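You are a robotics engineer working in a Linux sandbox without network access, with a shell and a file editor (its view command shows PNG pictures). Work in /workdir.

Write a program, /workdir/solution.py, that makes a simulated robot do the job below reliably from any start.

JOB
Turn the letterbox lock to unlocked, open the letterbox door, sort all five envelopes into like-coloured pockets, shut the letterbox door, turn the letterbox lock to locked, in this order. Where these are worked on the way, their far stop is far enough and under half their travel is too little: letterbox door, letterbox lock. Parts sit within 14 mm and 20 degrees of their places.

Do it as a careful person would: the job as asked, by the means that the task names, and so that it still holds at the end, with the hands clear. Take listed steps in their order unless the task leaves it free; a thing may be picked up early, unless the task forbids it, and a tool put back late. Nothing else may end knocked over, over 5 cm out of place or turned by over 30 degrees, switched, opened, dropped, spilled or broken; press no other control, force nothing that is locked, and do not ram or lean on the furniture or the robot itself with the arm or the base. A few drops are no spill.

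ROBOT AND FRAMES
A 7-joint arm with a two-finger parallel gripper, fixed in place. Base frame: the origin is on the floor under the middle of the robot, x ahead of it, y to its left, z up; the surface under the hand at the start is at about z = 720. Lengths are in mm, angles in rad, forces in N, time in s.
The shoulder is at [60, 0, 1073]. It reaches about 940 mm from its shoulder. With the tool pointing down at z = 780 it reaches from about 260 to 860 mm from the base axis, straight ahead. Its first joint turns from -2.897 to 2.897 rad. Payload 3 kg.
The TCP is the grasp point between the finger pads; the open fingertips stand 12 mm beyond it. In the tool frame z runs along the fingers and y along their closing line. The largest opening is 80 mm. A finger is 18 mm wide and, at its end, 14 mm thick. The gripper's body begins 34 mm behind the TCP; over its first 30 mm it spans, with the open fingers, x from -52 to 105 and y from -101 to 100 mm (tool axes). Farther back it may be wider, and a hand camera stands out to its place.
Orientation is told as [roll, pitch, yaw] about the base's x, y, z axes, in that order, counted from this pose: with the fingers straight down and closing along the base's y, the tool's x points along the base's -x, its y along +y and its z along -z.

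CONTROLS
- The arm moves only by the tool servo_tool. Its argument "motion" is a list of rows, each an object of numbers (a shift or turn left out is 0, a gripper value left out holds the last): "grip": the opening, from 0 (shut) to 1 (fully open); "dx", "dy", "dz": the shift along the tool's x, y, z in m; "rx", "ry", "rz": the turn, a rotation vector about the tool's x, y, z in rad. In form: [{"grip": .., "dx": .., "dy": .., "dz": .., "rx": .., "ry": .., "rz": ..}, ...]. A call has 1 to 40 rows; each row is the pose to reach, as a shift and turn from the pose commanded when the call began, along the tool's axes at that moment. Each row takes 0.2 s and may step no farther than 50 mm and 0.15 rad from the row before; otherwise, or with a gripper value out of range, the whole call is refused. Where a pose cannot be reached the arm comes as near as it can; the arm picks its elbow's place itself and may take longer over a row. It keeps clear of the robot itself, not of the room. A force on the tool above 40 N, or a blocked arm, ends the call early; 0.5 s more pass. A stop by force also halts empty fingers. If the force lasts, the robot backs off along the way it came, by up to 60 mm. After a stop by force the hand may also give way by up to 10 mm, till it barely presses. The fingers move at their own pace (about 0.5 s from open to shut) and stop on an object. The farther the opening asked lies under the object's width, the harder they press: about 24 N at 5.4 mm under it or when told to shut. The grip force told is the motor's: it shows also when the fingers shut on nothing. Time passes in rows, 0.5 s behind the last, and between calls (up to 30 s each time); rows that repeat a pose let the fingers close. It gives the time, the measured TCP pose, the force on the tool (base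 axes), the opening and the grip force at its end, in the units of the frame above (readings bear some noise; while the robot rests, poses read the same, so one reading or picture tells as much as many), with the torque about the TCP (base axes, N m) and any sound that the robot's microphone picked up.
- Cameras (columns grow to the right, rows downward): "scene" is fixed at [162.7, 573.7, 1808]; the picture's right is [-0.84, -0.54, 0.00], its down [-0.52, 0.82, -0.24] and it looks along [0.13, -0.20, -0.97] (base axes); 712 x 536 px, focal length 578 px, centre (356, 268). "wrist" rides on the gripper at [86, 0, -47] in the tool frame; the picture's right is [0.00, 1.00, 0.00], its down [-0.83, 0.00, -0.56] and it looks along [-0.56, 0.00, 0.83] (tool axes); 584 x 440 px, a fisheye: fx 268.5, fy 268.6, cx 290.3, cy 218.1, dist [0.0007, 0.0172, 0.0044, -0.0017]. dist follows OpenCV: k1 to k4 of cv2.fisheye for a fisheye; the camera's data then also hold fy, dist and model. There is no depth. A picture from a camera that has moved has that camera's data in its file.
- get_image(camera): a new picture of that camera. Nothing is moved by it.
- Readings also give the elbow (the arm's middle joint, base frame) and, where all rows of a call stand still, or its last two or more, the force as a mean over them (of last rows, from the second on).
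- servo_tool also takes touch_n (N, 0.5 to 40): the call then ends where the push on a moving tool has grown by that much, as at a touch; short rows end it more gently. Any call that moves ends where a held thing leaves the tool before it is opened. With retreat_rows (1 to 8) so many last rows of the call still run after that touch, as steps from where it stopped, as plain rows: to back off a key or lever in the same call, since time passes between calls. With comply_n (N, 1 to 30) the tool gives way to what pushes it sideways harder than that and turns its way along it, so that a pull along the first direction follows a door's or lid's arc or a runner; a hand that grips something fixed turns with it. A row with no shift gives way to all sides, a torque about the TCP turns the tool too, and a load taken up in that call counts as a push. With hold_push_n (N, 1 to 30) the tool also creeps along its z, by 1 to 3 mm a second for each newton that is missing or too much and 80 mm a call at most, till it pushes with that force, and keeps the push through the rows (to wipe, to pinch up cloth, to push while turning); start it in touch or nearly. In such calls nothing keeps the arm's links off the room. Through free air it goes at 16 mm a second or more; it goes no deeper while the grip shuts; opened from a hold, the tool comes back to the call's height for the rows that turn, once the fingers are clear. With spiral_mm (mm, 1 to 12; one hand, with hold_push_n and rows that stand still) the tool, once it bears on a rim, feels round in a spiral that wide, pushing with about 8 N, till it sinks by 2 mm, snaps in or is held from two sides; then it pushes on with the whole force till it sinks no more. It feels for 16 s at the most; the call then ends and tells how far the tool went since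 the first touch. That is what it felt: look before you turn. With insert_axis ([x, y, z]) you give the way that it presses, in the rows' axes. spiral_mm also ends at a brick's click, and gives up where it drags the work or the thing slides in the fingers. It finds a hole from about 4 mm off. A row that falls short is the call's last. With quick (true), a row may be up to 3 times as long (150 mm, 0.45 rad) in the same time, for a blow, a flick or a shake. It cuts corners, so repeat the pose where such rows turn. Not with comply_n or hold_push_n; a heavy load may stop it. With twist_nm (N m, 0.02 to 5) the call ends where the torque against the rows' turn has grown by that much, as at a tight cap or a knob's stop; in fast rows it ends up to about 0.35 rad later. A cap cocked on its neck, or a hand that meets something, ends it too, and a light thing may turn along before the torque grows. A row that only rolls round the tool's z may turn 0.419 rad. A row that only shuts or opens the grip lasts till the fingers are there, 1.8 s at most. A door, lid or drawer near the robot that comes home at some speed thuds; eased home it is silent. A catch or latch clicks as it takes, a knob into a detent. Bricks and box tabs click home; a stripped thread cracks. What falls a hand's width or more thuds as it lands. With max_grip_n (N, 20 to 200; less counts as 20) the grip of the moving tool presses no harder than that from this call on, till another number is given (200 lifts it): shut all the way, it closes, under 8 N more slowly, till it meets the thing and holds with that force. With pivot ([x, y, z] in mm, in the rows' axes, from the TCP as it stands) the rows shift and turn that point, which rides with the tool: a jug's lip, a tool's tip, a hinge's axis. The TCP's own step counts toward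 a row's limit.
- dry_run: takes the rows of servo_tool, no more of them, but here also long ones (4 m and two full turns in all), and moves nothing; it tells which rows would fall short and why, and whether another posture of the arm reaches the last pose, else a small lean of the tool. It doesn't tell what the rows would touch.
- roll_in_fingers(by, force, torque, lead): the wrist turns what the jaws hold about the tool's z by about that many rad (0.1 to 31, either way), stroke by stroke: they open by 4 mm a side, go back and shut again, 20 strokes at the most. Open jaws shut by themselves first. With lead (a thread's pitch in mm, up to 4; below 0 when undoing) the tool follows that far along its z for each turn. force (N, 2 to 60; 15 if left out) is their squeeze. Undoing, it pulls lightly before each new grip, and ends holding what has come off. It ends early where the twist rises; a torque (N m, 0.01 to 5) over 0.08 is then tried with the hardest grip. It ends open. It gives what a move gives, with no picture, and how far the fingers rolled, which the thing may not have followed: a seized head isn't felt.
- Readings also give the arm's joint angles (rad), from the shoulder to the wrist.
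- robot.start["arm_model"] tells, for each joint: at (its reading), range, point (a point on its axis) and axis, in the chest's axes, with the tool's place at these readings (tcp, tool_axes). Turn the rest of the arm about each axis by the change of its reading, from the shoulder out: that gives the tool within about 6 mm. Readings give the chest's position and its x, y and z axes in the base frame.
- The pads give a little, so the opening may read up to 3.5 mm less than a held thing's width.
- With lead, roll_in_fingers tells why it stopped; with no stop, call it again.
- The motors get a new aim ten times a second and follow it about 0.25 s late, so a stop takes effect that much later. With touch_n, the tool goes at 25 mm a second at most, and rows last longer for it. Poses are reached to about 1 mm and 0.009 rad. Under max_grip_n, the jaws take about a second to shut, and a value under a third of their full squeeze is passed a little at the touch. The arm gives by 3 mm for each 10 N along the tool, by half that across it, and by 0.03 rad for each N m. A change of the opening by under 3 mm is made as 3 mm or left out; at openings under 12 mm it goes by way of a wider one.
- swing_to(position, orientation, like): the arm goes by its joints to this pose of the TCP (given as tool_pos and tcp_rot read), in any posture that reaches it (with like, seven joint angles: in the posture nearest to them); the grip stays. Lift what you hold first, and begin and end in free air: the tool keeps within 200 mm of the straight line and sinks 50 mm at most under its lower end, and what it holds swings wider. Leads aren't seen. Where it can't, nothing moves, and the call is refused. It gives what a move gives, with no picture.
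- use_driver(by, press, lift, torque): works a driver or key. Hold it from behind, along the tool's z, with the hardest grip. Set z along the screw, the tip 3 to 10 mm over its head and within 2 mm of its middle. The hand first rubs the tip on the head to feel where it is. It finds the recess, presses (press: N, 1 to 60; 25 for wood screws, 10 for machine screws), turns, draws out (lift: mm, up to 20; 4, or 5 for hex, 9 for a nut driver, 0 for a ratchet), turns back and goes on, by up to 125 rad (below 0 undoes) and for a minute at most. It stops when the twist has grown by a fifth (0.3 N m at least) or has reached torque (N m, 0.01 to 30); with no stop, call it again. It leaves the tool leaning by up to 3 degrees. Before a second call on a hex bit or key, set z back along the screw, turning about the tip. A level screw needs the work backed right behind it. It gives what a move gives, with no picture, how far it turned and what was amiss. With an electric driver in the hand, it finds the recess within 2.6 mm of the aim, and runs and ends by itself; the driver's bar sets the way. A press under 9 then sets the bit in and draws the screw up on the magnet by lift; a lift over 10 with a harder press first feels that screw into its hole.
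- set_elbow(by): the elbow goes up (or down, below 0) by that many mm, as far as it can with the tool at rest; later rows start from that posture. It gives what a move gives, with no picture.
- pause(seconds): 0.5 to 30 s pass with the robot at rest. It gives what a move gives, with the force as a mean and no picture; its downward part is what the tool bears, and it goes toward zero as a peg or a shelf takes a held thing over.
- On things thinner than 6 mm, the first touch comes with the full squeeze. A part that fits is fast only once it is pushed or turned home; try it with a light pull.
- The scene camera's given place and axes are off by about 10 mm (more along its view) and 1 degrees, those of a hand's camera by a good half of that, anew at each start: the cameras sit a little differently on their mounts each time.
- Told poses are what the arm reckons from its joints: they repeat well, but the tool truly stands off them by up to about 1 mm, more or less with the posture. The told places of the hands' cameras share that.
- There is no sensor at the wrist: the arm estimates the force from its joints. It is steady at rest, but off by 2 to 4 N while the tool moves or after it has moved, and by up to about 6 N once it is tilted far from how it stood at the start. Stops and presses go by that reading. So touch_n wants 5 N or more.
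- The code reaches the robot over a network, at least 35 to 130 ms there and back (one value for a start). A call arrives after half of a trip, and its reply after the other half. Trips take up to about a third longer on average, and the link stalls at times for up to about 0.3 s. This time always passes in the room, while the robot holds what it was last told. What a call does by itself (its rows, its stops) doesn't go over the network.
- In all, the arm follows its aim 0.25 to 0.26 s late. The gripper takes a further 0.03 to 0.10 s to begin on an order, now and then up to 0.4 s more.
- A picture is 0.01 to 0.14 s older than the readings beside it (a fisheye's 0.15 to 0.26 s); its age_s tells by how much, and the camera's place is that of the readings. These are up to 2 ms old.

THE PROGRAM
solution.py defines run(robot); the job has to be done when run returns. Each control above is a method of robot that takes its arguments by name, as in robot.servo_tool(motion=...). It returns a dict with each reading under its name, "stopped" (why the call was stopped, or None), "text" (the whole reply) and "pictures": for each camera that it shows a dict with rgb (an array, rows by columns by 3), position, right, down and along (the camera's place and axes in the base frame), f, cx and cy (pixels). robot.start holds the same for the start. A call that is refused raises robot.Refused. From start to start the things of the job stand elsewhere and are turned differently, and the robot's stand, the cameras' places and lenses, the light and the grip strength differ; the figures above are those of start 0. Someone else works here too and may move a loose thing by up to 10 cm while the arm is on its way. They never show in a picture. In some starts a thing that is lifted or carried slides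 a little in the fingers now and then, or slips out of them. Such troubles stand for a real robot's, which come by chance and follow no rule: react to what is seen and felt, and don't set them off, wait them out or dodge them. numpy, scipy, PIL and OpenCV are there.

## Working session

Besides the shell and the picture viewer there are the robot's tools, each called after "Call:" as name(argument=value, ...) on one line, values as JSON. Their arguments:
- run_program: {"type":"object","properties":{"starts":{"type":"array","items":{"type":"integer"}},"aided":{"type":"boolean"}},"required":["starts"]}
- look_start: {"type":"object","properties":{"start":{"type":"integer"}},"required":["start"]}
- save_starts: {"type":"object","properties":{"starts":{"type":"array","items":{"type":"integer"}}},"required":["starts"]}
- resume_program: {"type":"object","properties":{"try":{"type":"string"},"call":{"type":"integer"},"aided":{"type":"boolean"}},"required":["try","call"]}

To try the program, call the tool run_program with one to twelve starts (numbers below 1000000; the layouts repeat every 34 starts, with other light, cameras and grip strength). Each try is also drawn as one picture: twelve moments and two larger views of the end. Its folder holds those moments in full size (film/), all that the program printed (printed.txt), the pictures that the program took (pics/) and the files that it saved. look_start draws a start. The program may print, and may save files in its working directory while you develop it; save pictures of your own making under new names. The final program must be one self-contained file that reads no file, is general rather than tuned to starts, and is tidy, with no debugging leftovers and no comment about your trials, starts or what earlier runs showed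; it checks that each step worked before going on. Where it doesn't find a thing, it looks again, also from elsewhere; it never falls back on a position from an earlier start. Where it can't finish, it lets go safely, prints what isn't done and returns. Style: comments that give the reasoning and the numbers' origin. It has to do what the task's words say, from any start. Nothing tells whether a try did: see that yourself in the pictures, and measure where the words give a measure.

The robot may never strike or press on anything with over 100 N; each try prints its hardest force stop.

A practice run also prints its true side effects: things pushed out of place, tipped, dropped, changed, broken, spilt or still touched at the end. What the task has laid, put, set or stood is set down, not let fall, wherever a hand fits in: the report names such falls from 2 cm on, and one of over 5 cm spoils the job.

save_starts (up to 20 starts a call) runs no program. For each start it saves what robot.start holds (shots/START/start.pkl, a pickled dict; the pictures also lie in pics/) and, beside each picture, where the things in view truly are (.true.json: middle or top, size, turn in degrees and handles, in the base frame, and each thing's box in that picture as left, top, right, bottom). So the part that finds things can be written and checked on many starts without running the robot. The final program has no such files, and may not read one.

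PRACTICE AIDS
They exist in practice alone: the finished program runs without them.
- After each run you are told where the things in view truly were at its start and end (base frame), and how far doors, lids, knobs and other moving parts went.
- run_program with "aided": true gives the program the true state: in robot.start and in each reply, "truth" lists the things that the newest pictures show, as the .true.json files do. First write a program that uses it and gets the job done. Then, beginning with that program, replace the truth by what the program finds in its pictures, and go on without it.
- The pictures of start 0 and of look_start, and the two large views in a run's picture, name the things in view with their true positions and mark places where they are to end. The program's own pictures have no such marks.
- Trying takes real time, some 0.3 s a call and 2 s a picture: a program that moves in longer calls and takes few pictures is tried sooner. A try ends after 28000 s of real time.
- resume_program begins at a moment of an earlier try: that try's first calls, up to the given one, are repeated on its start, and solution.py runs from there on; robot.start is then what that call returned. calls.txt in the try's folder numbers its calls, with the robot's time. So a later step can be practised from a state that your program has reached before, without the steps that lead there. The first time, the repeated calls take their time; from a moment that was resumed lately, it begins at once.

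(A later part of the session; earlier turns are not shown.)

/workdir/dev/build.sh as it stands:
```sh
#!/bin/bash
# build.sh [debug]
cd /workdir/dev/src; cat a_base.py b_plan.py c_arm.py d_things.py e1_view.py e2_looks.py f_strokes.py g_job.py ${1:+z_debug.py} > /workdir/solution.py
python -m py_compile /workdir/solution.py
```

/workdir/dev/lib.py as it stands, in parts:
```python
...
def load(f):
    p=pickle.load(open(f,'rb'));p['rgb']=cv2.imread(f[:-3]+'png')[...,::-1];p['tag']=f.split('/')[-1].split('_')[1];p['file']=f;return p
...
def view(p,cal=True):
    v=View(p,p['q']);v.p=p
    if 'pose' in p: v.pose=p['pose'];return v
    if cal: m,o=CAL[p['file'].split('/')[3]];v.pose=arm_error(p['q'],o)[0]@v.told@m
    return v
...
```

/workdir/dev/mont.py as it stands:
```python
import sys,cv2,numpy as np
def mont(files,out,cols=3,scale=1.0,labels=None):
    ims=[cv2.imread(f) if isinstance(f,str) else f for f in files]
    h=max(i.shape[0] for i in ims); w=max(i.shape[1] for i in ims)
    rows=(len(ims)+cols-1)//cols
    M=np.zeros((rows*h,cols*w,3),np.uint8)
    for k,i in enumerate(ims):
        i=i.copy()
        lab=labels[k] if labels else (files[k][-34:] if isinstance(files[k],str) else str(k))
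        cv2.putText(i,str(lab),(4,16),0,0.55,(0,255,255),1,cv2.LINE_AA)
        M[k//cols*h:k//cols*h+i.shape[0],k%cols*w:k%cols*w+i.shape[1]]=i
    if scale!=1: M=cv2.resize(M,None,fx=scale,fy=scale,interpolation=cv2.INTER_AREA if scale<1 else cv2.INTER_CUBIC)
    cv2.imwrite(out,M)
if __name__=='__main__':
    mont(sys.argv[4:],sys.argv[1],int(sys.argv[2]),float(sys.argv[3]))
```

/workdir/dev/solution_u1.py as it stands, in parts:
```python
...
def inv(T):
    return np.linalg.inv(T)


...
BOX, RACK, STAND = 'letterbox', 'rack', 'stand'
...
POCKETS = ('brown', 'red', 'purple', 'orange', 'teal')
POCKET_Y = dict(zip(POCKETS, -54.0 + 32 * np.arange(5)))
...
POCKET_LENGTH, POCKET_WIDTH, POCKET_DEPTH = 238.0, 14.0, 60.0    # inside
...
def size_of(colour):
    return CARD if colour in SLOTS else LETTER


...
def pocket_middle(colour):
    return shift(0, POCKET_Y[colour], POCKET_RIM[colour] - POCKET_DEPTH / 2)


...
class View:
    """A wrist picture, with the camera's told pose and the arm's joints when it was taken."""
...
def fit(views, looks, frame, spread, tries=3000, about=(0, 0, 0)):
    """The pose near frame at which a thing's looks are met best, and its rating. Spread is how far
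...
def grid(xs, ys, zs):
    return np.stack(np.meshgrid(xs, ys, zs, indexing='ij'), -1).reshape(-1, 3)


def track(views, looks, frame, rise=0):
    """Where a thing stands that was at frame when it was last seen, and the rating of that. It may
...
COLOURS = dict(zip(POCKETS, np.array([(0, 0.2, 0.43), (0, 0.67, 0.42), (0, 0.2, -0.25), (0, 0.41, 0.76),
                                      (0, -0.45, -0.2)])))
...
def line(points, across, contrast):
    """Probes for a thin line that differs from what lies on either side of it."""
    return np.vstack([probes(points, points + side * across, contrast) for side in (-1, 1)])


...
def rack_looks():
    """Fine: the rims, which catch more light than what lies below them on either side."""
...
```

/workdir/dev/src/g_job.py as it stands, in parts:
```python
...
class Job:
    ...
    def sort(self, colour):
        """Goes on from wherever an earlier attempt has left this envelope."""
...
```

```bash
cd /workdir/dev; ./build.sh; grep -v "fit \|^look" ../runs/049*/log.txt | cut -c1-170
```

```text
  measure letterbox q0.72 moved 1.8 err[-3.2 -0.5  2.9] -1.8 door 112.0
  enter swing_door 6
  measure letterbox q0.83 moved 2.8 err[-2.5  0.7  2. ] -1.1 door 0.0
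  swing_door t632 op80.1 box[357.0, 731.0, 866.0] -76.0 0 door 0.3 lock 87.7
shut None
  enter open_door 0
  measure letterbox q0.79 moved 1.3 err[-2.7  0.2  2. ] -0.7 door 0.0
  see_key out 0.0 key 87.7
  work_key t652 op23.5 box[357.0, 732.0, 866.0] -77.0 0 door 30.4 lock 87.7
  measure letterbox q0.67 moved 3.6 err[-0.8 -0.9  2.5] -1.0 door 30.0
  see_key out 0.0 key 88.0
  enter open_door.swing_door 0
  measure letterbox q0.78 moved 3.9 err[-3.1  0.4  2.4] -1.4 door 112.0
  swing_door t698 op80.1 box[355.0, 731.0, 866.0] -78.0 0 door 112.0 lock 87.7
open40 None
  measure letterbox q0.78 moved 1.3 err[-3.5  0.2  2.9] -1.8 door 112.0
  enter swing_door 0
  measure letterbox q0.84 moved 3.9 err[-2.7  1.2  2.1] -0.4 door 0.0
  swing_door t746 op80.1 box[355.0, 731.0, 866.0] -78.0 0 door 0.2 lock 87.7
shut40 None
  enter open_door 0
  measure letterbox q0.78 moved 0.9 err[-2.6  0.4  2.1] -0.5 door 0.0
  see_key out 0.0 key 88.6
  work_key t766 op23.5 box[355.0, 732.0, 866.0] -78.0 0 door 30.1 lock 87.7
  measure letterbox q0.64 moved 2.2 err[-1.3 -0.3  2.7] -1.3 door 30.0
  see_key out 0.0 key 87.7
  enter open_door.swing_door 0
  measure letterbox q0.78 moved 2.9 err[-2.  -0.1  2.8] -0.4 door 112.0
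  swing_door t811 op79.9 box[354.0, 732.0, 866.0] -80.0 0 door 112.0 lock 87.7
open30 None
  measure letterbox q0.72 moved 1.0 err[-2.  -0.3  2.6] -0.8 door 112.0
  enter swing_door 6
  measure letterbox q0.84 moved 3.0 err[-2.1  0.7  2.2] 0.3 door 0.0
  swing_door t857 op79.9 box[354.0, 732.0, 866.0] -80.0 0 door 0.0 lock 87.7
shut None
  measure letterbox q0.84 moved 0.5 err[-2.1  0.8  2.3] 0.0 door 0.0
  enter set_lock 5
  measure letterbox q0.77 moved 1.4 err[-2.   0.3  2. ] 0.5 door 0.0
  see_key out 0.0 key 88.3
  work_key t886 op23.5 box[357.0, 733.0, 866.0] -79.0 0 door 0.1 lock 46.4
  measure letterbox q0.75 moved 4.3 err[-3.   0.2  2.4] -0.0 door 0.0
  see_key out 0.0 key 47.9
  measure letterbox q0.84 moved 1.0 err[-3.   0.9  2.2] -0.2 door 0.0
  enter set_lock 4
  measure letterbox q0.81 moved 1.4 err[-2.7  0.1  2.2] 0.2 door 0.0
  see_key out 0.0 key 46.9
  work_key t920 op24.2 box[359.0, 734.0, 866.0] -78.0 0 door 0.0 lock 2.2
  measure letterbox q0.72 moved 5.1 err[-2.3  1.1  1.6] 0.2 door 0.0
  see_key out 0.0 key 1.8
  measure letterbox q0.84 moved 1.8 err[-2.6  1.3  2.3] -0.6 door 0.0
lock None
```

```bash
cd /workdir; cp solution.py dev/solution_u2.py; rm -rf dev/src_old12; cp -r dev/src dev/src_old12; grep -c "truth\|TRUTH\|pickle" solution.py; diff dev/solution_u1.py solution.py
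```

```text
0
382c382
<             self.halted()
---
>             raise Trouble('the fingers stopped short: %s' % self.halted())
816c816,817
<     it. Tilt leans the hand about the edge that touches, where the arm can't reach upright."""
---
>     it. Tilt leans the hand about the edge that touches, where the arm can't reach upright. It
>     fades out toward AJAR, at a rate that keeps the camera 8 mm off the box's roof."""
820c821
<         return (door_frame(angle) @ turn('x', -tilt * np.clip((angle - 20) / 70, 0, 1), edge)
---
>         return (door_frame(angle) @ turn('x', -np.clip((angle - AJAR) / 2, 0, tilt), edge)
1190c1191,1192
<             strokes = [push_stroke(self.door, end, flip, tilt) for tilt in (0, 10, 20) for flip in (0, 180)]
---
>             strokes = [push_stroke(self.door, end, flip, tilt)
>                        for tilt in (0, 10, 20, 30, 40) for flip in (0, 180)]
```

Call:
run_program(starts=[112,113,114,115,116,117,118,119,120,121,122,123], aided=false)

```text
start 112: the program ran to its end; ended at 697 s after 408 calls; force stops 0; side effects: none; picture: runs/050_start112/film.png
truly, at the start (base frame, mm): letterbox lock middle [479.0, 475.0, 863.0], turned to 0.0 degrees (shut 0.0, open 90.0); letterbox door middle [416.0, 499.0, 858.0], turned to 0.0 degrees (shut 0.0, open 112.0); sorting rack middle [659.0, 374.0, 776.0], turned -128.0 degrees; red envelope middle [469.0, 211.0, 781.0], turned -61.0 degrees; purple envelope middle [413.0, 180.0, 781.0], turned -61.0 degrees; orange envelope middle [497.0, 227.0, 781.0], turned -61.0 degrees; teal envelope middle [441.0, 196.0, 781.0], turned -61.0 degrees; black key middle [465.0, 464.0, 863.0], turned 62.0 degrees; letter stand middle [452.0, 202.0, 738.0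], turned -61.0 degrees; letterbox middle [437.0, 539.0, 866.0], turned -28.0 degrees
truly, at the end (base frame, mm): letterbox lock middle [484.0, 473.0, 863.0], turned to 2.5 degrees (shut 0.0, open 90.0); letterbox door middle [421.0, 497.0, 858.0], turned to 0.0 degrees (shut 0.0, open 112.0); sorting rack middle [659.0, 374.0, 776.0], turned -128.0 degrees; brown envelope middle [610.0, 408.0, 791.0], turned 52.0 degrees; red envelope middle [637.0, 390.0, 796.0], turned -128.0 degrees; purple envelope middle [666.0, 374.0, 806.0], turned -128.0 degrees; orange envelope middle [687.0, 349.0, 816.0], turned 52.0 degrees; teal envelope middle [714.0, 332.0, 826.0], turned -128.0 degrees; black key middle [470.0, 463.0, 863.0], turned 63.0 degrees; letterbox middle [441.0, 536.0, 866.0], turned -26.0 degrees; letter stand middle [454.0, 203.0, 738.0], turned -60.0 degrees
truly, parts that move: letterbox lock turns from 0 (shut) to 90 (open) degrees: 0 at the start, 0 to 87.3 on the way, 2.5 at the end; letterbox door turns from 0 (shut) to 112 (open) degrees: 0 at the start, 0 to 112 on the way, 0 at the end

start 113: the program ran to its end; ended at 694 s after 395 calls; force stops 0; side effects: none; picture: runs/050_start113/film.png
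truly, at the start (base frame, mm): letterbox door middle [342.0, 545.0, 858.0], turned to 0.0 degrees (shut 0.0, open 112.0); sorting rack middle [598.0, 372.0, 776.0], turned -122.0 degrees; red envelope middle [482.0, 171.0, 781.0], turned -56.0 degrees; purple envelope middle [429.0, 135.0, 781.0], turned -56.0 degrees; orange envelope middle [509.0, 188.0, 781.0], turned -56.0 degrees; teal envelope middle [456.0, 153.0, 781.0], turned -56.0 degrees; black key middle [394.0, 516.0, 863.0], turned 69.0 degrees; letterbox middle [358.0, 586.0, 866.0], turned -21.0 degrees
truly, at the end (base frame, mm): letterbox lock middle [412.0, 530.0, 863.0], turned to 1.7 degrees (shut 0.0, open 90.0); letterbox door middle [346.0, 545.0, 858.0], turned to 0.0 degrees (shut 0.0, open 112.0); sorting rack middle [598.0, 372.0, 776.0], turned -122.0 degrees; brown envelope middle [547.0, 403.0, 791.0], turned 58.0 degrees; red envelope middle [575.0, 386.0, 796.0], turned -122.0 degrees; purple envelope middle [603.0, 370.0, 806.0], turned -122.0 degrees; orange envelope middle [631.0, 354.0, 816.0], turned -122.0 degrees; teal envelope middle [657.0, 334.0, 826.0], turned -122.0 degrees; black key middle [399.0, 518.0, 863.0], turned 71.0 degrees; letterbox middle [360.0, 587.0, 866.0], turned -19.0 degrees; letter stand middle [468.0, 161.0, 738.0], turned -55.0 degrees
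truly, parts that move: letterbox door turns from 0 (shut) to 112 (open) degrees: 0 at the start, 0 to 112 on the way, 0 at the end; letterbox lock turns from 0 (shut) to 90 (open) degrees: 0 at the start, 0 to 88.2 on the way, 1.7 at the end; letter scale tare button slides from 0 (shut) to 2 (open) mm: -0 at the start, -0 to -0 on the way, -0 at the end

start 114: the program ran to its end; ended at 752 s after 437 calls; force stops 0; side effects: none; picture: runs/050_start114/film.png
truly, at the start (base frame, mm): letterbox lock middle [436.0, 493.0, 863.0], turned to 0.0 degrees (shut 0.0, open 90.0); letterbox door middle [395.0, 545.0, 858.0], turned to 0.0 degrees (shut 0.0, open 112.0); sorting rack middle [679.0, 413.0, 776.0], turned 71.0 degrees; red envelope middle [533.0, 246.0, 781.0], turned -44.0 degrees; purple envelope middle [488.0, 200.0, 781.0], turned -44.0 degrees; orange envelope middle [555.0, 269.0, 781.0], turned -44.0 degrees; teal envelope middle [511.0, 223.0, 781.0], turned -44.0 degrees; black key middle [419.0, 491.0, 863.0], turned 32.0 degrees; letter stand middle [519.0, 232.0, 738.0], turned -44.0 degrees; letterbox middle [432.0, 569.0, 866.0], turned -58.0 degrees; rubber stamp middle [778.0, 191.0, 759.0], turned -57.0 degrees
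truly, at the end (base frame, mm): letterbox lock middle [434.0, 496.0, 863.0], turned to 1.6 degrees (shut 0.0, open 90.0); letterbox door middle [393.0, 549.0, 858.0], turned to 0.1 degrees (shut 0.0, open 112.0); sorting rack middle [679.0, 413.0, 776.0], turned 71.0 degrees; brown envelope middle [736.0, 395.0, 791.0], turned 71.0 degrees; red envelope middle [704.0, 404.0, 796.0], turned -109.0 degrees; purple envelope middle [674.0, 417.0, 806.0], turned -109.0 degrees; orange envelope middle [644.0, 426.0, 816.0], turned 71.0 degrees; teal envelope middle [613.0, 433.0, 826.0], turned -109.0 degrees; black key middle [417.0, 494.0, 863.0], turned 33.0 degrees; letterbox middle [431.0, 572.0, 866.0], turned -58.0 degrees; letter stand middle [521.0, 233.0, 738.0], turned -44.0 degrees
truly, parts that move: letterbox lock turns from 0 (shut) to 90 (open) degrees: 0 at the start, 0 to 88.2 on the way, 1.6 at the end; letterbox door turns from 0 (shut) to 112 (open) degrees: 0 at the start, 0 to 112 on the way, 0.1 at the end; letter scale tare button slides from 0 (shut) to 2 (open) mm: -0 at the start, -0 to -0 on the way, -0 at the end

start 115: the program ran to its end; ended at 738 s after 430 calls; force stops 0; side effects: none; picture: runs/050_start115/film.png
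truly, at the start (base frame, mm): letterbox lock middle [433.0, 491.0, 863.0], turned to 0.0 degrees (shut 0.0, open 90.0); letterbox door middle [390.0, 543.0, 858.0], turned to 0.0 degrees (shut 0.0, open 112.0); sorting rack middle [707.0, 393.0, 776.0], turned 100.0 degrees; red envelope middle [499.0, 219.0, 781.0], turned -55.0 degrees; purple envelope middle [446.0, 182.0, 781.0], turned -55.0 degrees; orange envelope middle [525.0, 237.0, 781.0], turned -55.0 degrees; teal envelope middle [473.0, 201.0, 781.0], turned -55.0 degrees; letter stand middle [483.0, 208.0, 738.0], turned -55.0 degrees; black key middle [415.0, 489.0, 863.0], turned 34.0 degrees
truly, at the end (base frame, mm): letterbox lock middle [434.0, 493.0, 863.0], turned to 2.9 degrees (shut 0.0, open 90.0); letterbox door middle [391.0, 545.0, 858.0], turned to 0.0 degrees (shut 0.0, open 112.0); sorting rack middle [707.0, 393.0, 776.0], turned 100.0 degrees; brown envelope middle [754.0, 401.0, 791.0], turned 100.0 degrees; red envelope middle [724.0, 396.0, 796.0], turned -80.0 degrees; purple envelope middle [692.0, 392.0, 806.0], turned 100.0 degrees; orange envelope middle [661.0, 384.0, 816.0], turned -80.0 degrees; teal envelope middle [629.0, 383.0, 827.0], turned -80.0 degrees; black key middle [417.0, 491.0, 863.0], turned 35.0 degrees; letterbox middle [428.0, 570.0, 866.0], turned -56.0 degrees; letter stand middle [482.0, 207.0, 738.0], turned -55.0 degrees
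truly, parts that move: letterbox lock turns from 0 (shut) to 90 (open) degrees: 0 at the start, 0 to 88 on the way, 2.9 at the end; letterbox door turns from 0 (shut) to 112 (open) degrees: 0 at the start, 0 to 112 on the way, 0 at the end

start 116: the program ran to its end; ended at 665 s after 395 calls; force stops 0; side effects: none; picture: runs/050_start116/film.png
truly, at the start (base frame, mm): letterbox door middle [364.0, 607.0, 858.0], turned to 0.0 degrees (shut 0.0, open 112.0); sorting rack middle [630.0, 433.0, 776.0], turned -119.0 degrees; red envelope middle [402.0, 282.0, 781.0], turned -71.0 degrees; purple envelope middle [341.0, 261.0, 781.0], turned -71.0 degrees; orange envelope middle [432.0, 292.0, 781.0], turned -71.0 degrees; teal envelope middle [371.0, 271.0, 781.0], turned -71.0 degrees; black key middle [420.0, 587.0, 863.0], turned 79.0 degrees; letterbox middle [372.0, 651.0, 866.0], turned -11.0 degrees
truly, at the end (base frame, mm): letterbox lock middle [435.0, 605.0, 863.0], turned to 3.1 degrees (shut 0.0, open 90.0); letterbox door middle [368.0, 610.0, 858.0], turned to 0.0 degrees (shut 0.0, open 112.0); sorting rack middle [630.0, 433.0, 776.0], turned -119.0 degrees; brown envelope middle [578.0, 463.0, 791.0], turned 61.0 degrees; red envelope middle [605.0, 442.0, 796.0], turned -119.0 degrees; purple envelope middle [636.0, 432.0, 806.0], turned -119.0 degrees; orange envelope middle [662.0, 414.0, 816.0], turned -119.0 degrees; teal envelope middle [692.0, 401.0, 826.0], turned -119.0 degrees; black key middle [424.0, 591.0, 863.0], turned 79.0 degrees; letterbox middle [376.0, 653.0, 866.0], turned -10.0 degrees; letter stand middle [385.0, 276.0, 738.0], turned -70.0 degrees
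truly, parts that move: letterbox door turns from 0 (shut) to 112 (open) degrees: 0 at the start, 0 to 112 on the way, 0 at the end; letterbox lock turns from 0 (shut) to 90 (open) degrees: 0 at the start, 0 to 86.8 on the way, 3.1 at the end; letter scale tare button slides from 0 (shut) to 2 (open) mm: -0 at the start, -0 to -0 on the way, -0 at the end

start 117: the program ran to its end; ended at 718 s after 412 calls; force stops 0; side effects: none; picture: runs/050_start117/film.png
truly, at the start (base frame, mm): letterbox door middle [370.0, 532.0, 858.0], turned to 0.0 degrees (shut 0.0, open 112.0); sorting rack middle [666.0, 364.0, 776.0], turned -142.0 degrees; red envelope middle [466.0, 203.0, 781.0], turned -25.0 degrees; purple envelope middle [440.0, 144.0, 781.0], turned -25.0 degrees; orange envelope middle [480.0, 232.0, 781.0], turned -25.0 degrees; teal envelope middle [453.0, 173.0, 781.0], turned -25.0 degrees; letter stand middle [458.0, 185.0, 738.0], turned -25.0 degrees; rubber stamp middle [742.0, 85.0, 759.0], turned -57.0 degrees; ink pad middle [877.0, 64.0, 728.0], turned -41.0 degrees
truly, at the end (base frame, mm): letterbox lock middle [430.0, 502.0, 863.0], turned to 0.5 degrees (shut 0.0, open 90.0); letterbox door middle [369.0, 531.0, 858.0], turned to 0.0 degrees (shut 0.0, open 112.0); sorting rack middle [666.0, 364.0, 776.0], turned -142.0 degrees; brown envelope middle [630.0, 411.0, 791.0], turned 38.0 degrees; red envelope middle [649.0, 384.0, 796.0], turned -142.0 degrees; purple envelope middle [669.0, 359.0, 806.0], turned -142.0 degrees; orange envelope middle [690.0, 335.0, 817.0], turned -142.0 degrees; teal envelope middle [708.0, 309.0, 826.0], turned -142.0 degrees; black key middle [414.0, 493.0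, 863.0], turned 58.0 degrees; letterbox middle [393.0, 569.0, 866.0], turned -32.0 degrees; letter stand middle [458.0, 185.0, 738.0], turned -25.0 degrees
truly, parts that move: letterbox door turns from 0 (shut) to 112 (open) degrees: 0 at the start, 0 to 112 on the way, 0 at the end; letterbox lock turns from 0 (shut) to 90 (open) degrees: 0 at the start, 0 to 89.2 on the way, 0.5 at the end

start 118: the program ran to its end; ended at 756 s after 436 calls; force stops 0; side effects: none; picture: runs/050_start118/film.png
truly, at the start (base frame, mm): letterbox door middle [414.0, 618.0, 858.0], turned to 0.0 degrees (shut 0.0, open 112.0); sorting rack middle [637.0, 447.0, 776.0], turned 107.0 degrees; red envelope middle [441.0, 254.0, 781.0], turned -55.0 degrees; purple envelope middle [388.0, 217.0, 781.0], turned -55.0 degrees; orange envelope middle [467.0, 272.0, 781.0], turned -55.0 degrees; teal envelope middle [415.0, 235.0, 781.0], turned -55.0 degrees; rubber stamp middle [707.0, 191.0, 759.0], turned -57.0 degrees; letter stand middle [425.0, 243.0, 738.0], turned -55.0 degrees
truly, at the end (base frame, mm): letterbox lock middle [472.0, 582.0, 863.0], turned to 2.7 degrees (shut 0.0, open 90.0); letterbox door middle [415.0, 618.0, 858.0], turned to 0.2 degrees (shut 0.0, open 112.0); sorting rack middle [637.0, 447.0, 776.0], turned 107.0 degrees; brown envelope middle [694.0, 466.0, 791.0], turned 107.0 degrees; red envelope middle [655.0, 447.0, 796.0], turned -73.0 degrees; purple envelope middle [623.0, 442.0, 806.0], turned 107.0 degrees; orange envelope middle [592.0, 433.0, 817.0], turned 107.0 degrees; teal envelope middle [561.0, 425.0, 826.0], turned 107.0 degrees; black key middle [455.0, 575.0, 863.0], turned 51.0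 degrees; letterbox middle [443.0, 654.0, 866.0], turned -38.0 degrees; letter stand middle [425.0, 243.0, 738.0], turned -55.0 degrees
truly, parts that move: letterbox door turns from 0 (shut) to 112 (open) degrees: 0 at the start, 0 to 112 on the way, 0.2 at the end; letterbox lock turns from 0 (shut) to 90 (open) degrees: 0 at the start, 0 to 87.8 on the way, 2.7 at the end

start 119: the program ran to its end; ended at 638 s after 390 calls; force stops 0; side effects: none; picture: runs/050_start119/film.png
truly, at the start (base frame, mm): letterbox door middle [358.0, 677.0, 858.0], turned to 0.0 degrees (shut 0.0, open 112.0); sorting rack middle [622.0, 439.0, 776.0], turned -62.0 degrees; red envelope middle [470.0, 266.0, 781.0], turned -13.0 degrees; purple envelope middle [455.0, 203.0, 781.0], turned -13.0 degrees; orange envelope middle [477.0, 297.0, 781.0], turned -13.0 degrees; teal envelope middle [462.0, 234.0, 781.0], turned -13.0 degrees
truly, at the end (base frame, mm): letterbox lock middle [391.0, 621.0, 863.0], turned to 2.2 degrees (shut 0.0, open 90.0); letterbox door middle [358.0, 679.0, 858.0], turned to 0.0 degrees (shut 0.0, open 112.0); sorting rack middle [622.0, 439.0, 776.0], turned -62.0 degrees; brown envelope middle [568.0, 413.0, 791.0], turned 118.0 degrees; red envelope middle [599.0, 426.0, 796.0], turned -62.0 degrees; purple envelope middle [628.0, 439.0, 807.0], turned -62.0 degrees; orange envelope middle [653.0, 460.0, 817.0], turned -62.0 degrees; teal envelope middle [681.0, 475.0, 827.0], turned -62.0 degrees; black key middle [373.0, 622.0, 863.0], turned 24.0 degrees; letterbox middle [398.0, 697.0, 866.0], turned -66.0 degrees
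truly, parts that move: letterbox door turns from 0 (shut) to 112 (open) degrees: 0 at the start, 0 to 112 on the way, 0 at the end; letterbox lock turns from 0 (shut) to 90 (open) degrees: 0 at the start, 0 to 88.2 on the way, 2.2 at the end

start 120: the program ran to its end; ended at 646 s after 383 calls; force stops 0; side effects: none; picture: runs/050_start120/film.png
truly, at the start (base frame, mm): letterbox lock middle [437.0, 553.0, 863.0], turned to 0.0 degrees (shut 0.0, open 90.0); letterbox door middle [371.0, 567.0, 858.0], turned to 0.0 degrees (shut 0.0, open 112.0); sorting rack middle [655.0, 502.0, 776.0], turned -127.0 degrees; red envelope middle [428.0, 322.0, 781.0], turned -54.0 degrees; purple envelope middle [376.0, 284.0, 781.0], turned -54.0 degrees; orange envelope middle [454.0, 340.0, 781.0], turned -54.0 degrees; teal envelope middle [402.0, 303.0, 781.0], turned -54.0 degrees; black key middle [424.0, 540.0, 863.0], turned 72.0 degrees; letter stand middle [413.0, 310.0, 738.0], turned -54.0 degrees; letterbox middle [385.0, 610.0, 866.0], turned -18.0 degrees
truly, at the end (base frame, mm): letterbox lock middle [434.0, 555.0, 863.0], turned to 1.2 degrees (shut 0.0, open 90.0); letterbox door middle [368.0, 570.0, 858.0], turned to 0.1 degrees (shut 0.0, open 112.0); sorting rack middle [655.0, 502.0, 776.0], turned -127.0 degrees; brown envelope middle [683.0, 90.0, 720.0], turned 119.0 degrees; red envelope middle [632.0, 516.0, 796.0], turned -127.0 degrees; purple envelope middle [657.0, 495.0, 807.0], turned -127.0 degrees; orange envelope middle [683.0, 477.0, 816.0], turned -127.0 degrees; teal envelope middle [711.0, 461.0, 826.0], turned -127.0 degrees; black key middle [421.0, 543.0, 863.0], turned 71.0 degrees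; letterbox middle [383.0, 612.0, 866.0], turned -18.0 degrees; letter stand middle [414.0, 312.0, 738.0], turned -55.0 degrees
truly, parts that move: letterbox lock turns from 0 (shut) to 90 (open) degrees: 0 at the start, 0 to 88.6 on the way, 1.2 at the end; letterbox door turns from 0 (shut) to 112 (open) degrees: 0 at the start, 0 to 112 on the way, 0.1 at the end; letter scale tare button slides from 0 (shut) to 2 (open) mm: -0 at the start, -0 to -0 on the way, -0 at the end

start 121: the program ran to its end; ended at 641 s after 384 calls; force stops 0; side effects: none; picture: runs/050_start121/film.png
truly, at the start (base frame, mm): letterbox door middle [413.0, 677.0, 858.0], turned to 0.0 degrees (shut 0.0, open 112.0); sorting rack middle [670.0, 478.0, 776.0], turned -38.0 degrees; red envelope middle [623.0, 244.0, 781.0], turned -51.0 degrees; purple envelope middle [573.0, 204.0, 781.0], turned -51.0 degrees; orange envelope middle [648.0, 263.0, 781.0], turned -51.0 degrees; teal envelope middle [598.0, 224.0, 781.0], turned -51.0 degrees; letter stand middle [608.0, 232.0, 738.0], turned -51.0 degrees
truly, at the end (base frame, mm): letterbox lock middle [451.0, 620.0, 863.0], turned to 0.4 degrees (shut 0.0, open 90.0); letterbox door middle [414.0, 676.0, 858.0], turned to 0.0 degrees (shut 0.0, open 112.0); sorting rack middle [670.0, 478.0, 776.0], turned -38.0 degrees; brown envelope middle [634.0, 430.0, 791.0], turned -38.0 degrees; red envelope middle [656.0, 455.0, 796.0], turned -38.0 degrees; purple envelope middle [670.0, 484.0, 806.0], turned -38.0 degrees; orange envelope middle [694.0, 506.0, 817.0], turned -38.0 degrees; teal envelope middle [711.0, 534.0, 826.0], turned -38.0 degrees; black key middle [434.0, 619.0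, 863.0], turned 28.0 degrees; letterbox middle [454.0, 696.0, 866.0], turned -62.0 degrees
truly, parts that move: letterbox door turns from 0 (shut) to 112 (open) degrees: 0 at the start, 0 to 112 on the way, 0 at the end; letterbox lock turns from 0 (shut) to 90 (open) degrees: 0 at the start, 0 to 89.7 on the way, 0.4 at the end

start 122: the program ran to its end; ended at 717 s after 427 calls; force stops 0; side effects: none; picture: runs/050_start122/film.png
truly, at the start (base frame, mm): letterbox lock middle [345.0, 611.0, 863.0], turned to 0.0 degrees (shut 0.0, open 90.0); letterbox door middle [301.0, 661.0, 858.0], turned to 0.0 degrees (shut 0.0, open 112.0); sorting rack middle [523.0, 486.0, 776.0], turned -113.0 degrees; brown envelope middle [348.0, 685.0, 832.0], turned -144.0 degrees; red envelope middle [450.0, 260.0, 781.0], turned -43.0 degrees; purple envelope middle [406.0, 213.0, 781.0], turned -43.0 degrees; orange envelope middle [472.0, 283.0, 781.0], turned -43.0 degrees; teal envelope middle [428.0, 237.0, 781.0], turned -43.0 degrees; black key middle [328.0, 608.0, 863.0], turned 36.0 degrees; letter stand middle [437.0, 246.0, 738.0], turned -43.0 degrees; letterbox middle [337.0, 687.0, 866.0], turned -54.0 degrees
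truly, at the end (base frame, mm): letterbox lock middle [348.0, 612.0, 863.0], turned to 0.9 degrees (shut 0.0, open 90.0); letterbox door middle [303.0, 661.0, 858.0], turned to 0.1 degrees (shut 0.0, open 112.0); sorting rack middle [523.0, 486.0, 776.0], turned -113.0 degrees; brown envelope middle [468.0, 510.0, 791.0], turned 67.0 degrees; red envelope middle [497.0, 495.0, 796.0], turned -113.0 degrees; purple envelope middle [529.0, 487.0, 806.0], turned -113.0 degrees; orange envelope middle [557.0, 472.0, 816.0], turned -113.0 degrees; teal envelope middle [586.0, 458.0, 826.0], turned -113.0 degrees; black key middle [331.0, 609.0, 863.0], turned 37.0 degrees; letterbox middle [339.0, 688.0, 866.0], turned -53.0 degrees
truly, parts that move: letterbox lock turns from 0 (shut) to 90 (open) degrees: 0 at the start, 0 to 89.1 on the way, 0.9 at the end; letterbox door turns from 0 (shut) to 112 (open) degrees: 0 at the start, 0 to 112 on the way, 0.1 at the end; letter scale tare button slides from 0 (shut) to 2 (open) mm: -0 at the start, -0 to -0 on the way, -0 at the end

start 123: the program ran to its end; ended at 710 s after 415 calls; force stops 0; side effects: none; picture: runs/050_start123/film.png
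truly, at the start (base frame, mm): letterbox door middle [382.0, 579.0, 858.0], turned to 0.0 degrees (shut 0.0, open 112.0); sorting rack middle [639.0, 422.0, 776.0], turned 34.0 degrees; brown envelope middle [414.0, 620.0, 832.0], turned -119.0 degrees; red envelope middle [427.0, 268.0, 781.0], turned -64.0 degrees; purple envelope middle [370.0, 240.0, 781.0], turned -64.0 degrees; orange envelope middle [456.0, 282.0, 781.0], turned -64.0 degrees; teal envelope middle [399.0, 254.0, 781.0], turned -64.0 degrees; black key middle [429.0, 542.0, 863.0], turned 61.0 degrees; letterbox middle [404.0, 618.0, 866.0], turned -29.0 degrees; letter stand middle [410.0, 259.0, 738.0], turned -64.0 degrees
truly, at the end (base frame, mm): letterbox lock middle [447.0, 553.0, 863.0], turned to 0.9 degrees (shut 0.0, open 90.0); letterbox door middle [385.0, 579.0, 858.0], turned to 0.0 degrees (shut 0.0, open 112.0); sorting rack middle [639.0, 422.0, 776.0], turned 34.0 degrees; brown envelope middle [669.0, 370.0, 791.0], turned 34.0 degrees; red envelope middle [653.0, 400.0, 796.0], turned 34.0 degrees; purple envelope middle [639.0, 429.0, 806.0], turned -146.0 degrees; orange envelope middle [622.0, 455.0, 817.0], turned -146.0 degrees; teal envelope middle [600.0, 480.0, 827.0], turned -146.0 degrees; black key middle [433.0, 543.0, 863.0], turned 62.0 degrees; letterbox middle [406.0, 618.0, 866.0], turned -28.0 degrees; letter stand middle [411.0, 260.0, 738.0], turned -64.0 degrees
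truly, parts that move: letterbox door turns from 0 (shut) to 112 (open) degrees: 0 at the start, 0 to 112 on the way, 0 at the end; letterbox lock turns from 0 (shut) to 90 (open) degrees: 0 at the start, 0 to 89.3 on the way, 0.9 at the end; letter scale tare button slides from 0 (shut) to 2 (open) mm: -0 at the start, -0 to -0 on the way, -0 at the end
```

```bash
cd /workdir; for d in runs/050_start*; do [ -s $d/printed.txt ] && echo $d && cat $d/printed.txt; done; python - <<'EOF'
L=[l.split() for l in open('/workdir/runs/050_start120/calls.txt')]
t=[float(l[1]) for l in L]
print(' '.join(f"{l[0]}{ {'servo_tool':'s','swing_to':'w','pause':'p','get_image':'IMG'}[l[3]]}:{t[i]-t[i-1]:.1f}" for i,l in enumerate(L) if 255<i<345))
EOF
ls runs/050_start120/pics runs/050_start120/film | tr '\n' ' '
```

```text
257s:2.0 258s:1.5 259s:1.8 260s:1.1 261s:1.8 262w:1.1 263p:1.3 264IMG:0.1 265s:2.2 266w:1.9 267w:1.5 268w:1.5 269w:1.6 270p:1.2 271IMG:0.1 272w:2.4 273w:1.5 274w:1.9 275p:1.2 276IMG:0.1 277s:4.8 278s:5.2 279s:1.5 280s:3.2 281s:2.3 282s:2.2 283p:1.2 284IMG:0.1 285s:1.3 286w:1.5 287w:1.3 288p:1.2 289IMG:0.0 290w:2.3 291w:1.5 292p:1.3 293IMG:0.0 294s:1.9 295s:2.0 296s:2.3 297s:1.5 298s:1.8 299s:4.7 300s:2.6 301w:4.3 302w:1.4 303w:1.2 304w:1.5 305w:1.7 306w:1.6 307w:1.1 308p:1.3 309IMG:0.0 310s:2.6 311s:4.5 312s:2.8 313w:3.0 314w:2.3 315w:1.2 316s:1.5 317s:1.8 318w:1.5 319w:1.5 320p:1.2 321IMG:0.1 322s:2.9 323w:1.6 324w:1.2 325w:1.5 326w:1.7 327p:1.3 328IMG:0.0 329s:2.2 330w:2.7 331w:2.3 332w:1.5 333w:1.6 334w:2.0 335w:1.4 336w:2.1 337s:3.5 338s:8.6 339s:0.9 340s:3.2 341s:1.3 342s:1.8 343w:2.5 344w:1.3 345w:2.3
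runs/050_start120/film: 00_0s.png 01_26s.png 02_62s.png 03_86s.png 04_110s.png 05_161s.png 06_200s.png 07_277s.png 08_344s.png 09_426s.png 10_587s.png 11_646s.png  runs/050_start120/pics: 000_scene.json 000_scene.png 000_wrist.json 000_wrist.png 004_wrist.json 004_wrist.png 008_wrist.json 008_wrist.png 017_wrist.json 017_wrist.png 023_wrist.json 023_wrist.png 027_wrist.json 027_wrist.png 031_wrist.json 031_wrist.png 037_wrist.json 037_wrist.png 048_wrist.json 048_wrist.png 051_wrist.json 051_wrist.png 059_wrist.json 059_wrist.png 067_wrist.json 067_wrist.png 075_wrist.json 075_wrist.png 085_wrist.json 085_wrist.png 095_wrist.json 095_wrist.png 108_wrist.json 108_wrist.png 113_wrist.json 113_wrist.png 117_wrist.json 117_wrist.png 128_wrist.json 128_wrist.png 156_wrist.json 156_wrist.png 166_wrist.json 166_wrist.png 171_wrist.json 171_wrist.png 187_wrist.json 187_wrist.png 198_wrist.json 198_wrist.png 206_wrist.json 206_wrist.png 210_wrist.json 210_wrist.png 224_wrist.json 224_wrist.png 235_wrist.json 235_wrist.png 242_wrist.json 242_wrist.png 246_wrist.json 246_wrist.png 260_wrist.json 260_wrist.png 271_wrist.json 271_wrist.png 278_wrist.json 278_wrist.png 282_wrist.json 282_wrist.png 295_wrist.json 295_wrist.png 306_wrist.json 306_wrist.png 313_wrist.json 313_wrist.png 318_wrist.json 318_wrist.png 327_wrist.json 327_wrist.png 332_wrist.json 332_wrist.png 337_wrist.json 337_wrist.png 354_wrist.json 354_wrist.png 367_wrist.json 367_wrist.png 374_wrist.json 374_wrist.png 401_wrist.json 401_wrist.png 405_wrist.json 405_wrist.png 410_wrist.json 410_wrist.png 421_wrist.json 421_wrist.png 432_wrist.json 432_wrist.png 
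```

View /workdir/runs/050_start120/film.png

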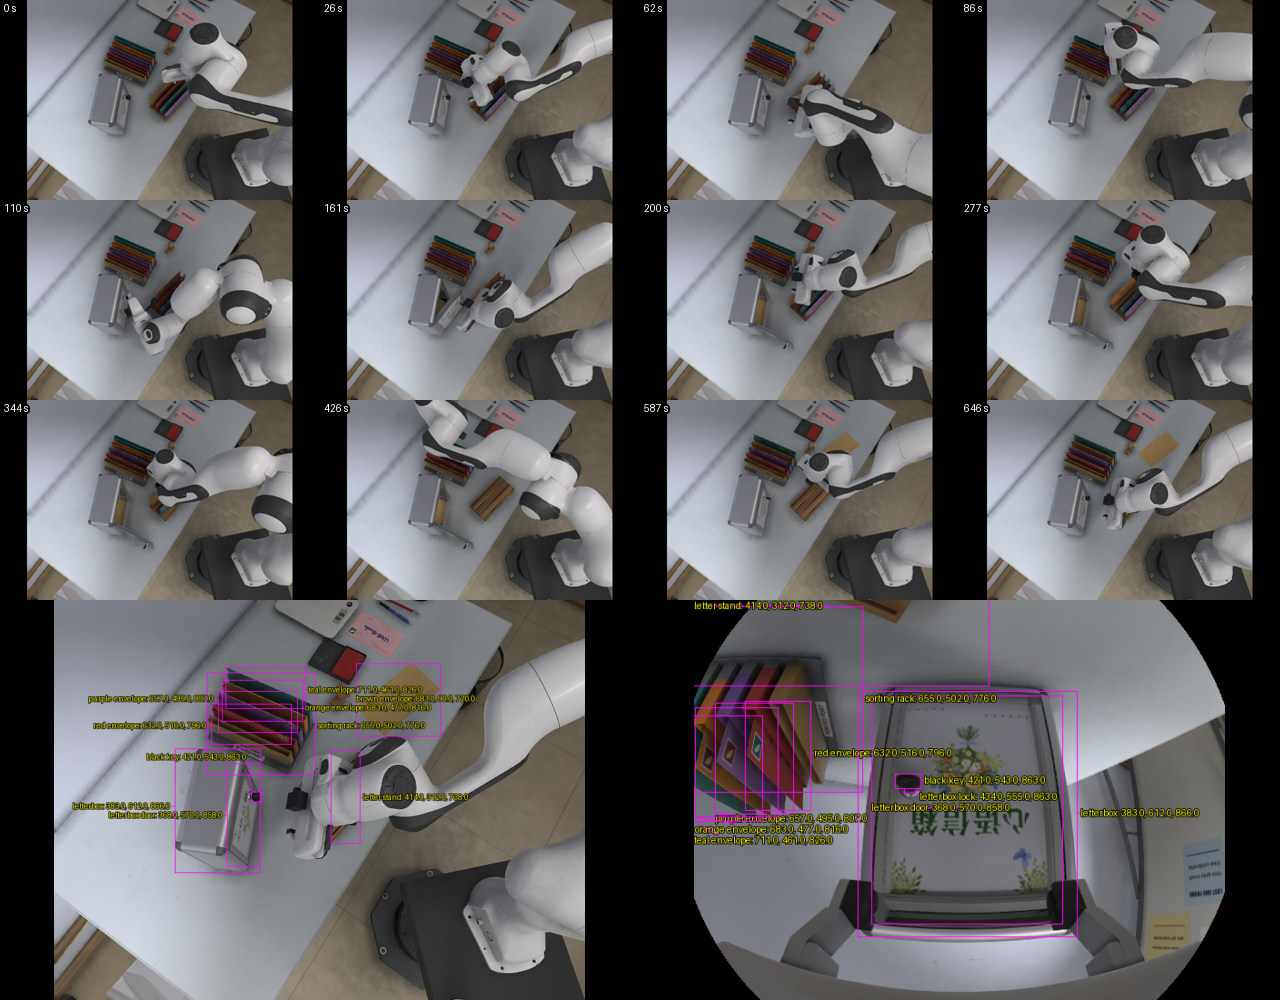

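```bash
cd /workdir; cat > solution.py <<'EOF'
def run(robot):
    print(robot.start['text'])
    r = robot.get_image(camera='scene')
    for t in (r['truth']['things'] if isinstance(r['truth'], dict) else r['truth']):
        print({k: v for k, v in t.items() if k in ('name', 'centre', 'size', 'yaw', 'tilt')})
EOF
python - <<'EOF'
import cv2,numpy as np
ims=[cv2.imread(f'/workdir/runs/050_start120/pics/{n}_wrist.png') for n in (354,367)]+[cv2.imread('/workdir/runs/050_start120/film/11_646s.png')]
ims[2]=cv2.resize(ims[2],(584,440))
cv2.imwrite('/workdir/dev/m1.png',np.hstack(ims))
EOF
```

```text
(no output)
```

Call:
resume_program(try="050_start120", call=315, aided=true)

```text
start 120: the program ran to its end; ended at 524 s after 1 calls; force stops 0; side effects: none; picture: runs/051_start120/film.png
truly, at the start (base frame, mm): letterbox lock middle [437.0, 553.0, 863.0], turned to 0.0 degrees (shut 0.0, open 90.0); letterbox door middle [371.0, 567.0, 858.0], turned to 0.0 degrees (shut 0.0, open 112.0); sorting rack middle [655.0, 502.0, 776.0], turned -127.0 degrees; red envelope middle [428.0, 322.0, 781.0], turned -54.0 degrees; purple envelope middle [376.0, 284.0, 781.0], turned -54.0 degrees; orange envelope middle [454.0, 340.0, 781.0], turned -54.0 degrees; teal envelope middle [402.0, 303.0, 781.0], turned -54.0 degrees; black key middle [424.0, 540.0, 863.0], turned 72.0 degrees; letter stand middle [413.0, 310.0, 738.0], turned -54.0 degrees; letterbox middle [385.0, 610.0, 866.0], turned -18.0 degrees
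truly, at the end (base frame, mm): letterbox door middle [230.0, 531.0, 858.0], turned to 111.1 degrees (shut 0.0, open 112.0); sorting rack middle [655.0, 502.0, 776.0], turned -127.0 degrees; brown envelope middle [683.0, 90.0, 720.0], turned 119.0 degrees; red envelope middle [632.0, 516.0, 796.0], turned -127.0 degrees; purple envelope middle [657.0, 495.0, 807.0], turned -127.0 degrees; orange envelope middle [683.0, 477.0, 816.0], turned -127.0 degrees; teal envelope middle [711.0, 461.0, 826.0], turned -127.0 degrees; rubber stamp middle [707.0, 262.0, 759.0], turned -57.0 degrees; ink pad middle [841.0, 241.0, 728.0], turned -41.0 degrees; pink envelope middle [916.0, 103.0, 720.0], turned 43.0 degrees
truly, parts that move: letterbox lock turns from 0 (shut) to 90 (open) degrees: 0 at the start, 0 to 88.6 on the way, 88.6 at the end; letterbox door turns from 0 (shut) to 112 (open) degrees: 0 at the start, 0 to 112 on the way, 111.1 at the end; letter scale tare button slides from 0 (shut) to 2 (open) mm: -0 at the start, -0 to -0 on the way, -0 at the end
time_s: 524.0
tool_pos: [659.8, 49.5, 1061.0]
tcp_rot: [0.55, -0.06, -0.412]
wrist_force: [-0.1, 5.1, 1.4]
wrist_torque: [-0.47, -0.06, -0.05]
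opening: 0.0
grasp_force: 18.4
joint angles: [-0.229, 0.072, 0.216, 2.098, 0.668, 0.81, -0.051]
elbow: [164.0, -5.8, 1381.9]
chest position: [-0.3, 1.1, 1073.0]
chest axes: [[1.0, 0.0003, 0.0005], [-0.0003, 1.0, -0.001], [-0.0005, 0.001, 1.0]]
heard: thud
stopped: the held thing left the tool; the commanded pose is now the measured one
{'name': 'letterbox lock', 'centre': [197.0, 481.0, 855.0]}
{'name': 'letterbox door', 'centre': [230.0, 531.0, 858.0]}
{'name': 'sorting rack', 'centre': [655.0, 502.0, 776.0], 'size': [256.0, 172.0, 112.0], 'yaw': -127.0, 'tilt': 0}
{'name': 'brown envelope', 'centre': [683.0, 90.0, 720.0], 'size': [230.0, 120.0, 1.0], 'yaw': 119.0, 'tilt': 0}
{'name': 'red envelope', 'centre': [632.0, 516.0, 796.0], 'size': [220.0, 110.0, 2.0], 'yaw': -127.0, 'tilt': 100}
{'name': 'purple envelope', 'centre': [657.0, 495.0, 807.0], 'size': [220.0, 110.0, 2.0], 'yaw': -127.0, 'tilt': 97}
{'name': 'orange envelope', 'centre': [683.0, 477.0, 816.0], 'size': [220.0, 110.0, 2.0], 'yaw': -127.0, 'tilt': 100}
{'name': 'teal envelope', 'centre': [711.0, 461.0, 826.0], 'size': [220.0, 110.0, 2.0], 'yaw': -127.0, 'tilt': 100}
{'name': 'rubber stamp', 'centre': [707.0, 262.0, 759.0], 'size': [62.0, 32.0, 78.0], 'yaw': -57.0, 'tilt': 0}
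{'name': 'ink pad', 'centre': [841.0, 241.0, 728.0], 'size': [110.0, 144.0, 16.0], 'yaw': -41.0, 'tilt': 0}
{'name': 'pink envelope', 'centre': [916.0, 103.0, 720.0], 'size': [165.0, 102.0, 1.0], 'yaw': 43.0, 'tilt': 0}
```

```bash
cd /workdir/dev; ./build.sh; cmp ../solution.py solution_u2.py && echo restored
```

```text
restored
```

View /workdir/dev/m1.png

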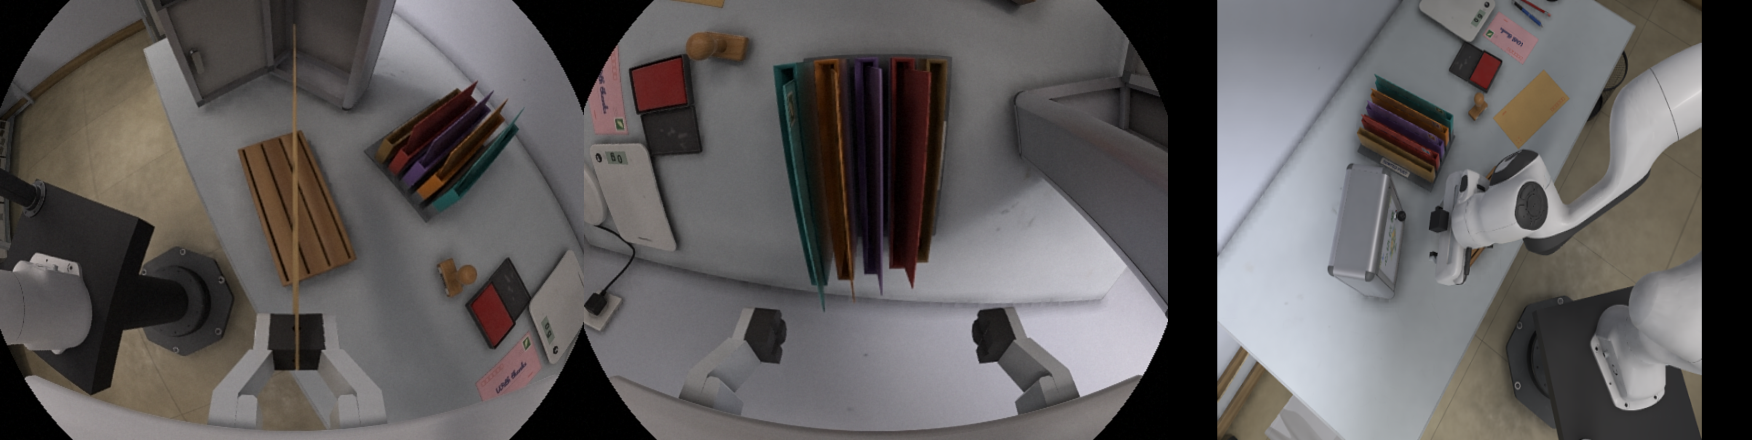

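```bash
cd /workdir/dev; cat > z8.py <<'EOF'
exec(open('lib.py').read())
from multiprocessing import Pool
def score(view,rack,colour,contrast):
    length,height=size_of(colour);top=height-POCKET_DEPTH/2;middle=rack@pocket_middle(colour);best=0
    for end in(-1,1):
        corner=grid(end*(length/2-np.arange(3,16,4)),0,(top-2,top-6))
        if end*(inv(middle)@view.pose)[0,3]<30: best=max(best,fit([view],line(corner,8*Y,contrast),middle,(5,0,0,15,0,0),400)[1])
    return best
def f(fn):
    p=load(fn);v=View(p,p['q']);v.pose=p['pose'];rack=track([v],rack_looks(),p['at'][RACK])[0];o=[]
    for c in POCKETS:
        e=p['truth'].get(c+' envelope')
        inside=c not in p['untaken'] and e is not None and abs((inv(rack)@[*e['centre'],1])[1]-POCKET_Y[c])<14 and e['centre'][2]>785
        if not inside and c not in p['untaken']: continue
        o.append((c,inside,c==[k for k in POCKETS[1:]+POCKETS[:1] if k not in p['untaken']][-1] or c==[k for k in POCKETS[1:]+POCKETS[:1] if k in p['untaken']][:1][0] if p['untaken'] else c=='brown',
                  score(v,rack,c,0.6*COLOURS[c]),*(score(v,rack,c,np.array(k)) if c=='brown' else 0 for k in((0,0,.25),(0,-.05,.25),(0,-.09,.22))),fn))
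    return o
F=[f for r in('039','04[0-7]') for f in glob.glob(f'/workdir/runs/{r}*/v*_inpocket*.pkl')]
with Pool(2) as p: R=sum(p.map(f,F),[])
pickle.dump(R,open('z8.pkl','wb'));np.set_printoptions(precision=2)
for c in POCKETS:
    for k in range(3,7 if c=='brown' else 4):
        P=np.array([r[k] for r in R if r[0]==c and r[1] and r[2]]);N=np.array([r[k] for r in R if r[0]==c and not r[1] and r[2]])
        print(c,k,'filled',len(P),np.sort(P)[:4],'empty',len(N),np.sort(N)[-4:] if len(N) else '',(N>.55).sum())
print('red empty (first views)',[round(r[3],2) for r in R if r[0]=='red' and not r[1]])
EOF
time OMP_NUM_THREADS=1 python z8.py
```

```text
brown 3 filled 33 [0.52 0.52 0.55 0.73] empty 30 [0.81 0.81 0.81 0.86] 19
brown 4 filled 33 [0.38 0.49 0.51 0.68] empty 30 [0.5  0.5  0.51 0.61] 1
brown 5 filled 33 [0.41 0.42 0.44 0.59] empty 30 [0.39 0.4  0.44 0.46] 0
brown 6 filled 33 [0.35 0.37 0.44 0.48] empty 30 [0.32 0.36 0.37 0.38] 0
red 3 filled 37 [0.81 0.85 0.89 0.91] empty 0  0
purple 3 filled 33 [0.74 0.74 0.8  0.82] empty 37 [0.32 0.32 0.33 0.45] 0
orange 3 filled 32 [0.58 0.64 0.68 0.68] empty 35 [0.34 0.48 0.88 0.89] 2
teal 3 filled 31 [0.85 0.88 0.88 0.92] empty 32 [0.42 0.42 0.43 0.61] 1
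red empty (first views) []
real	1m27.207s
user	2m31.611s
sys	0m8.726s
```

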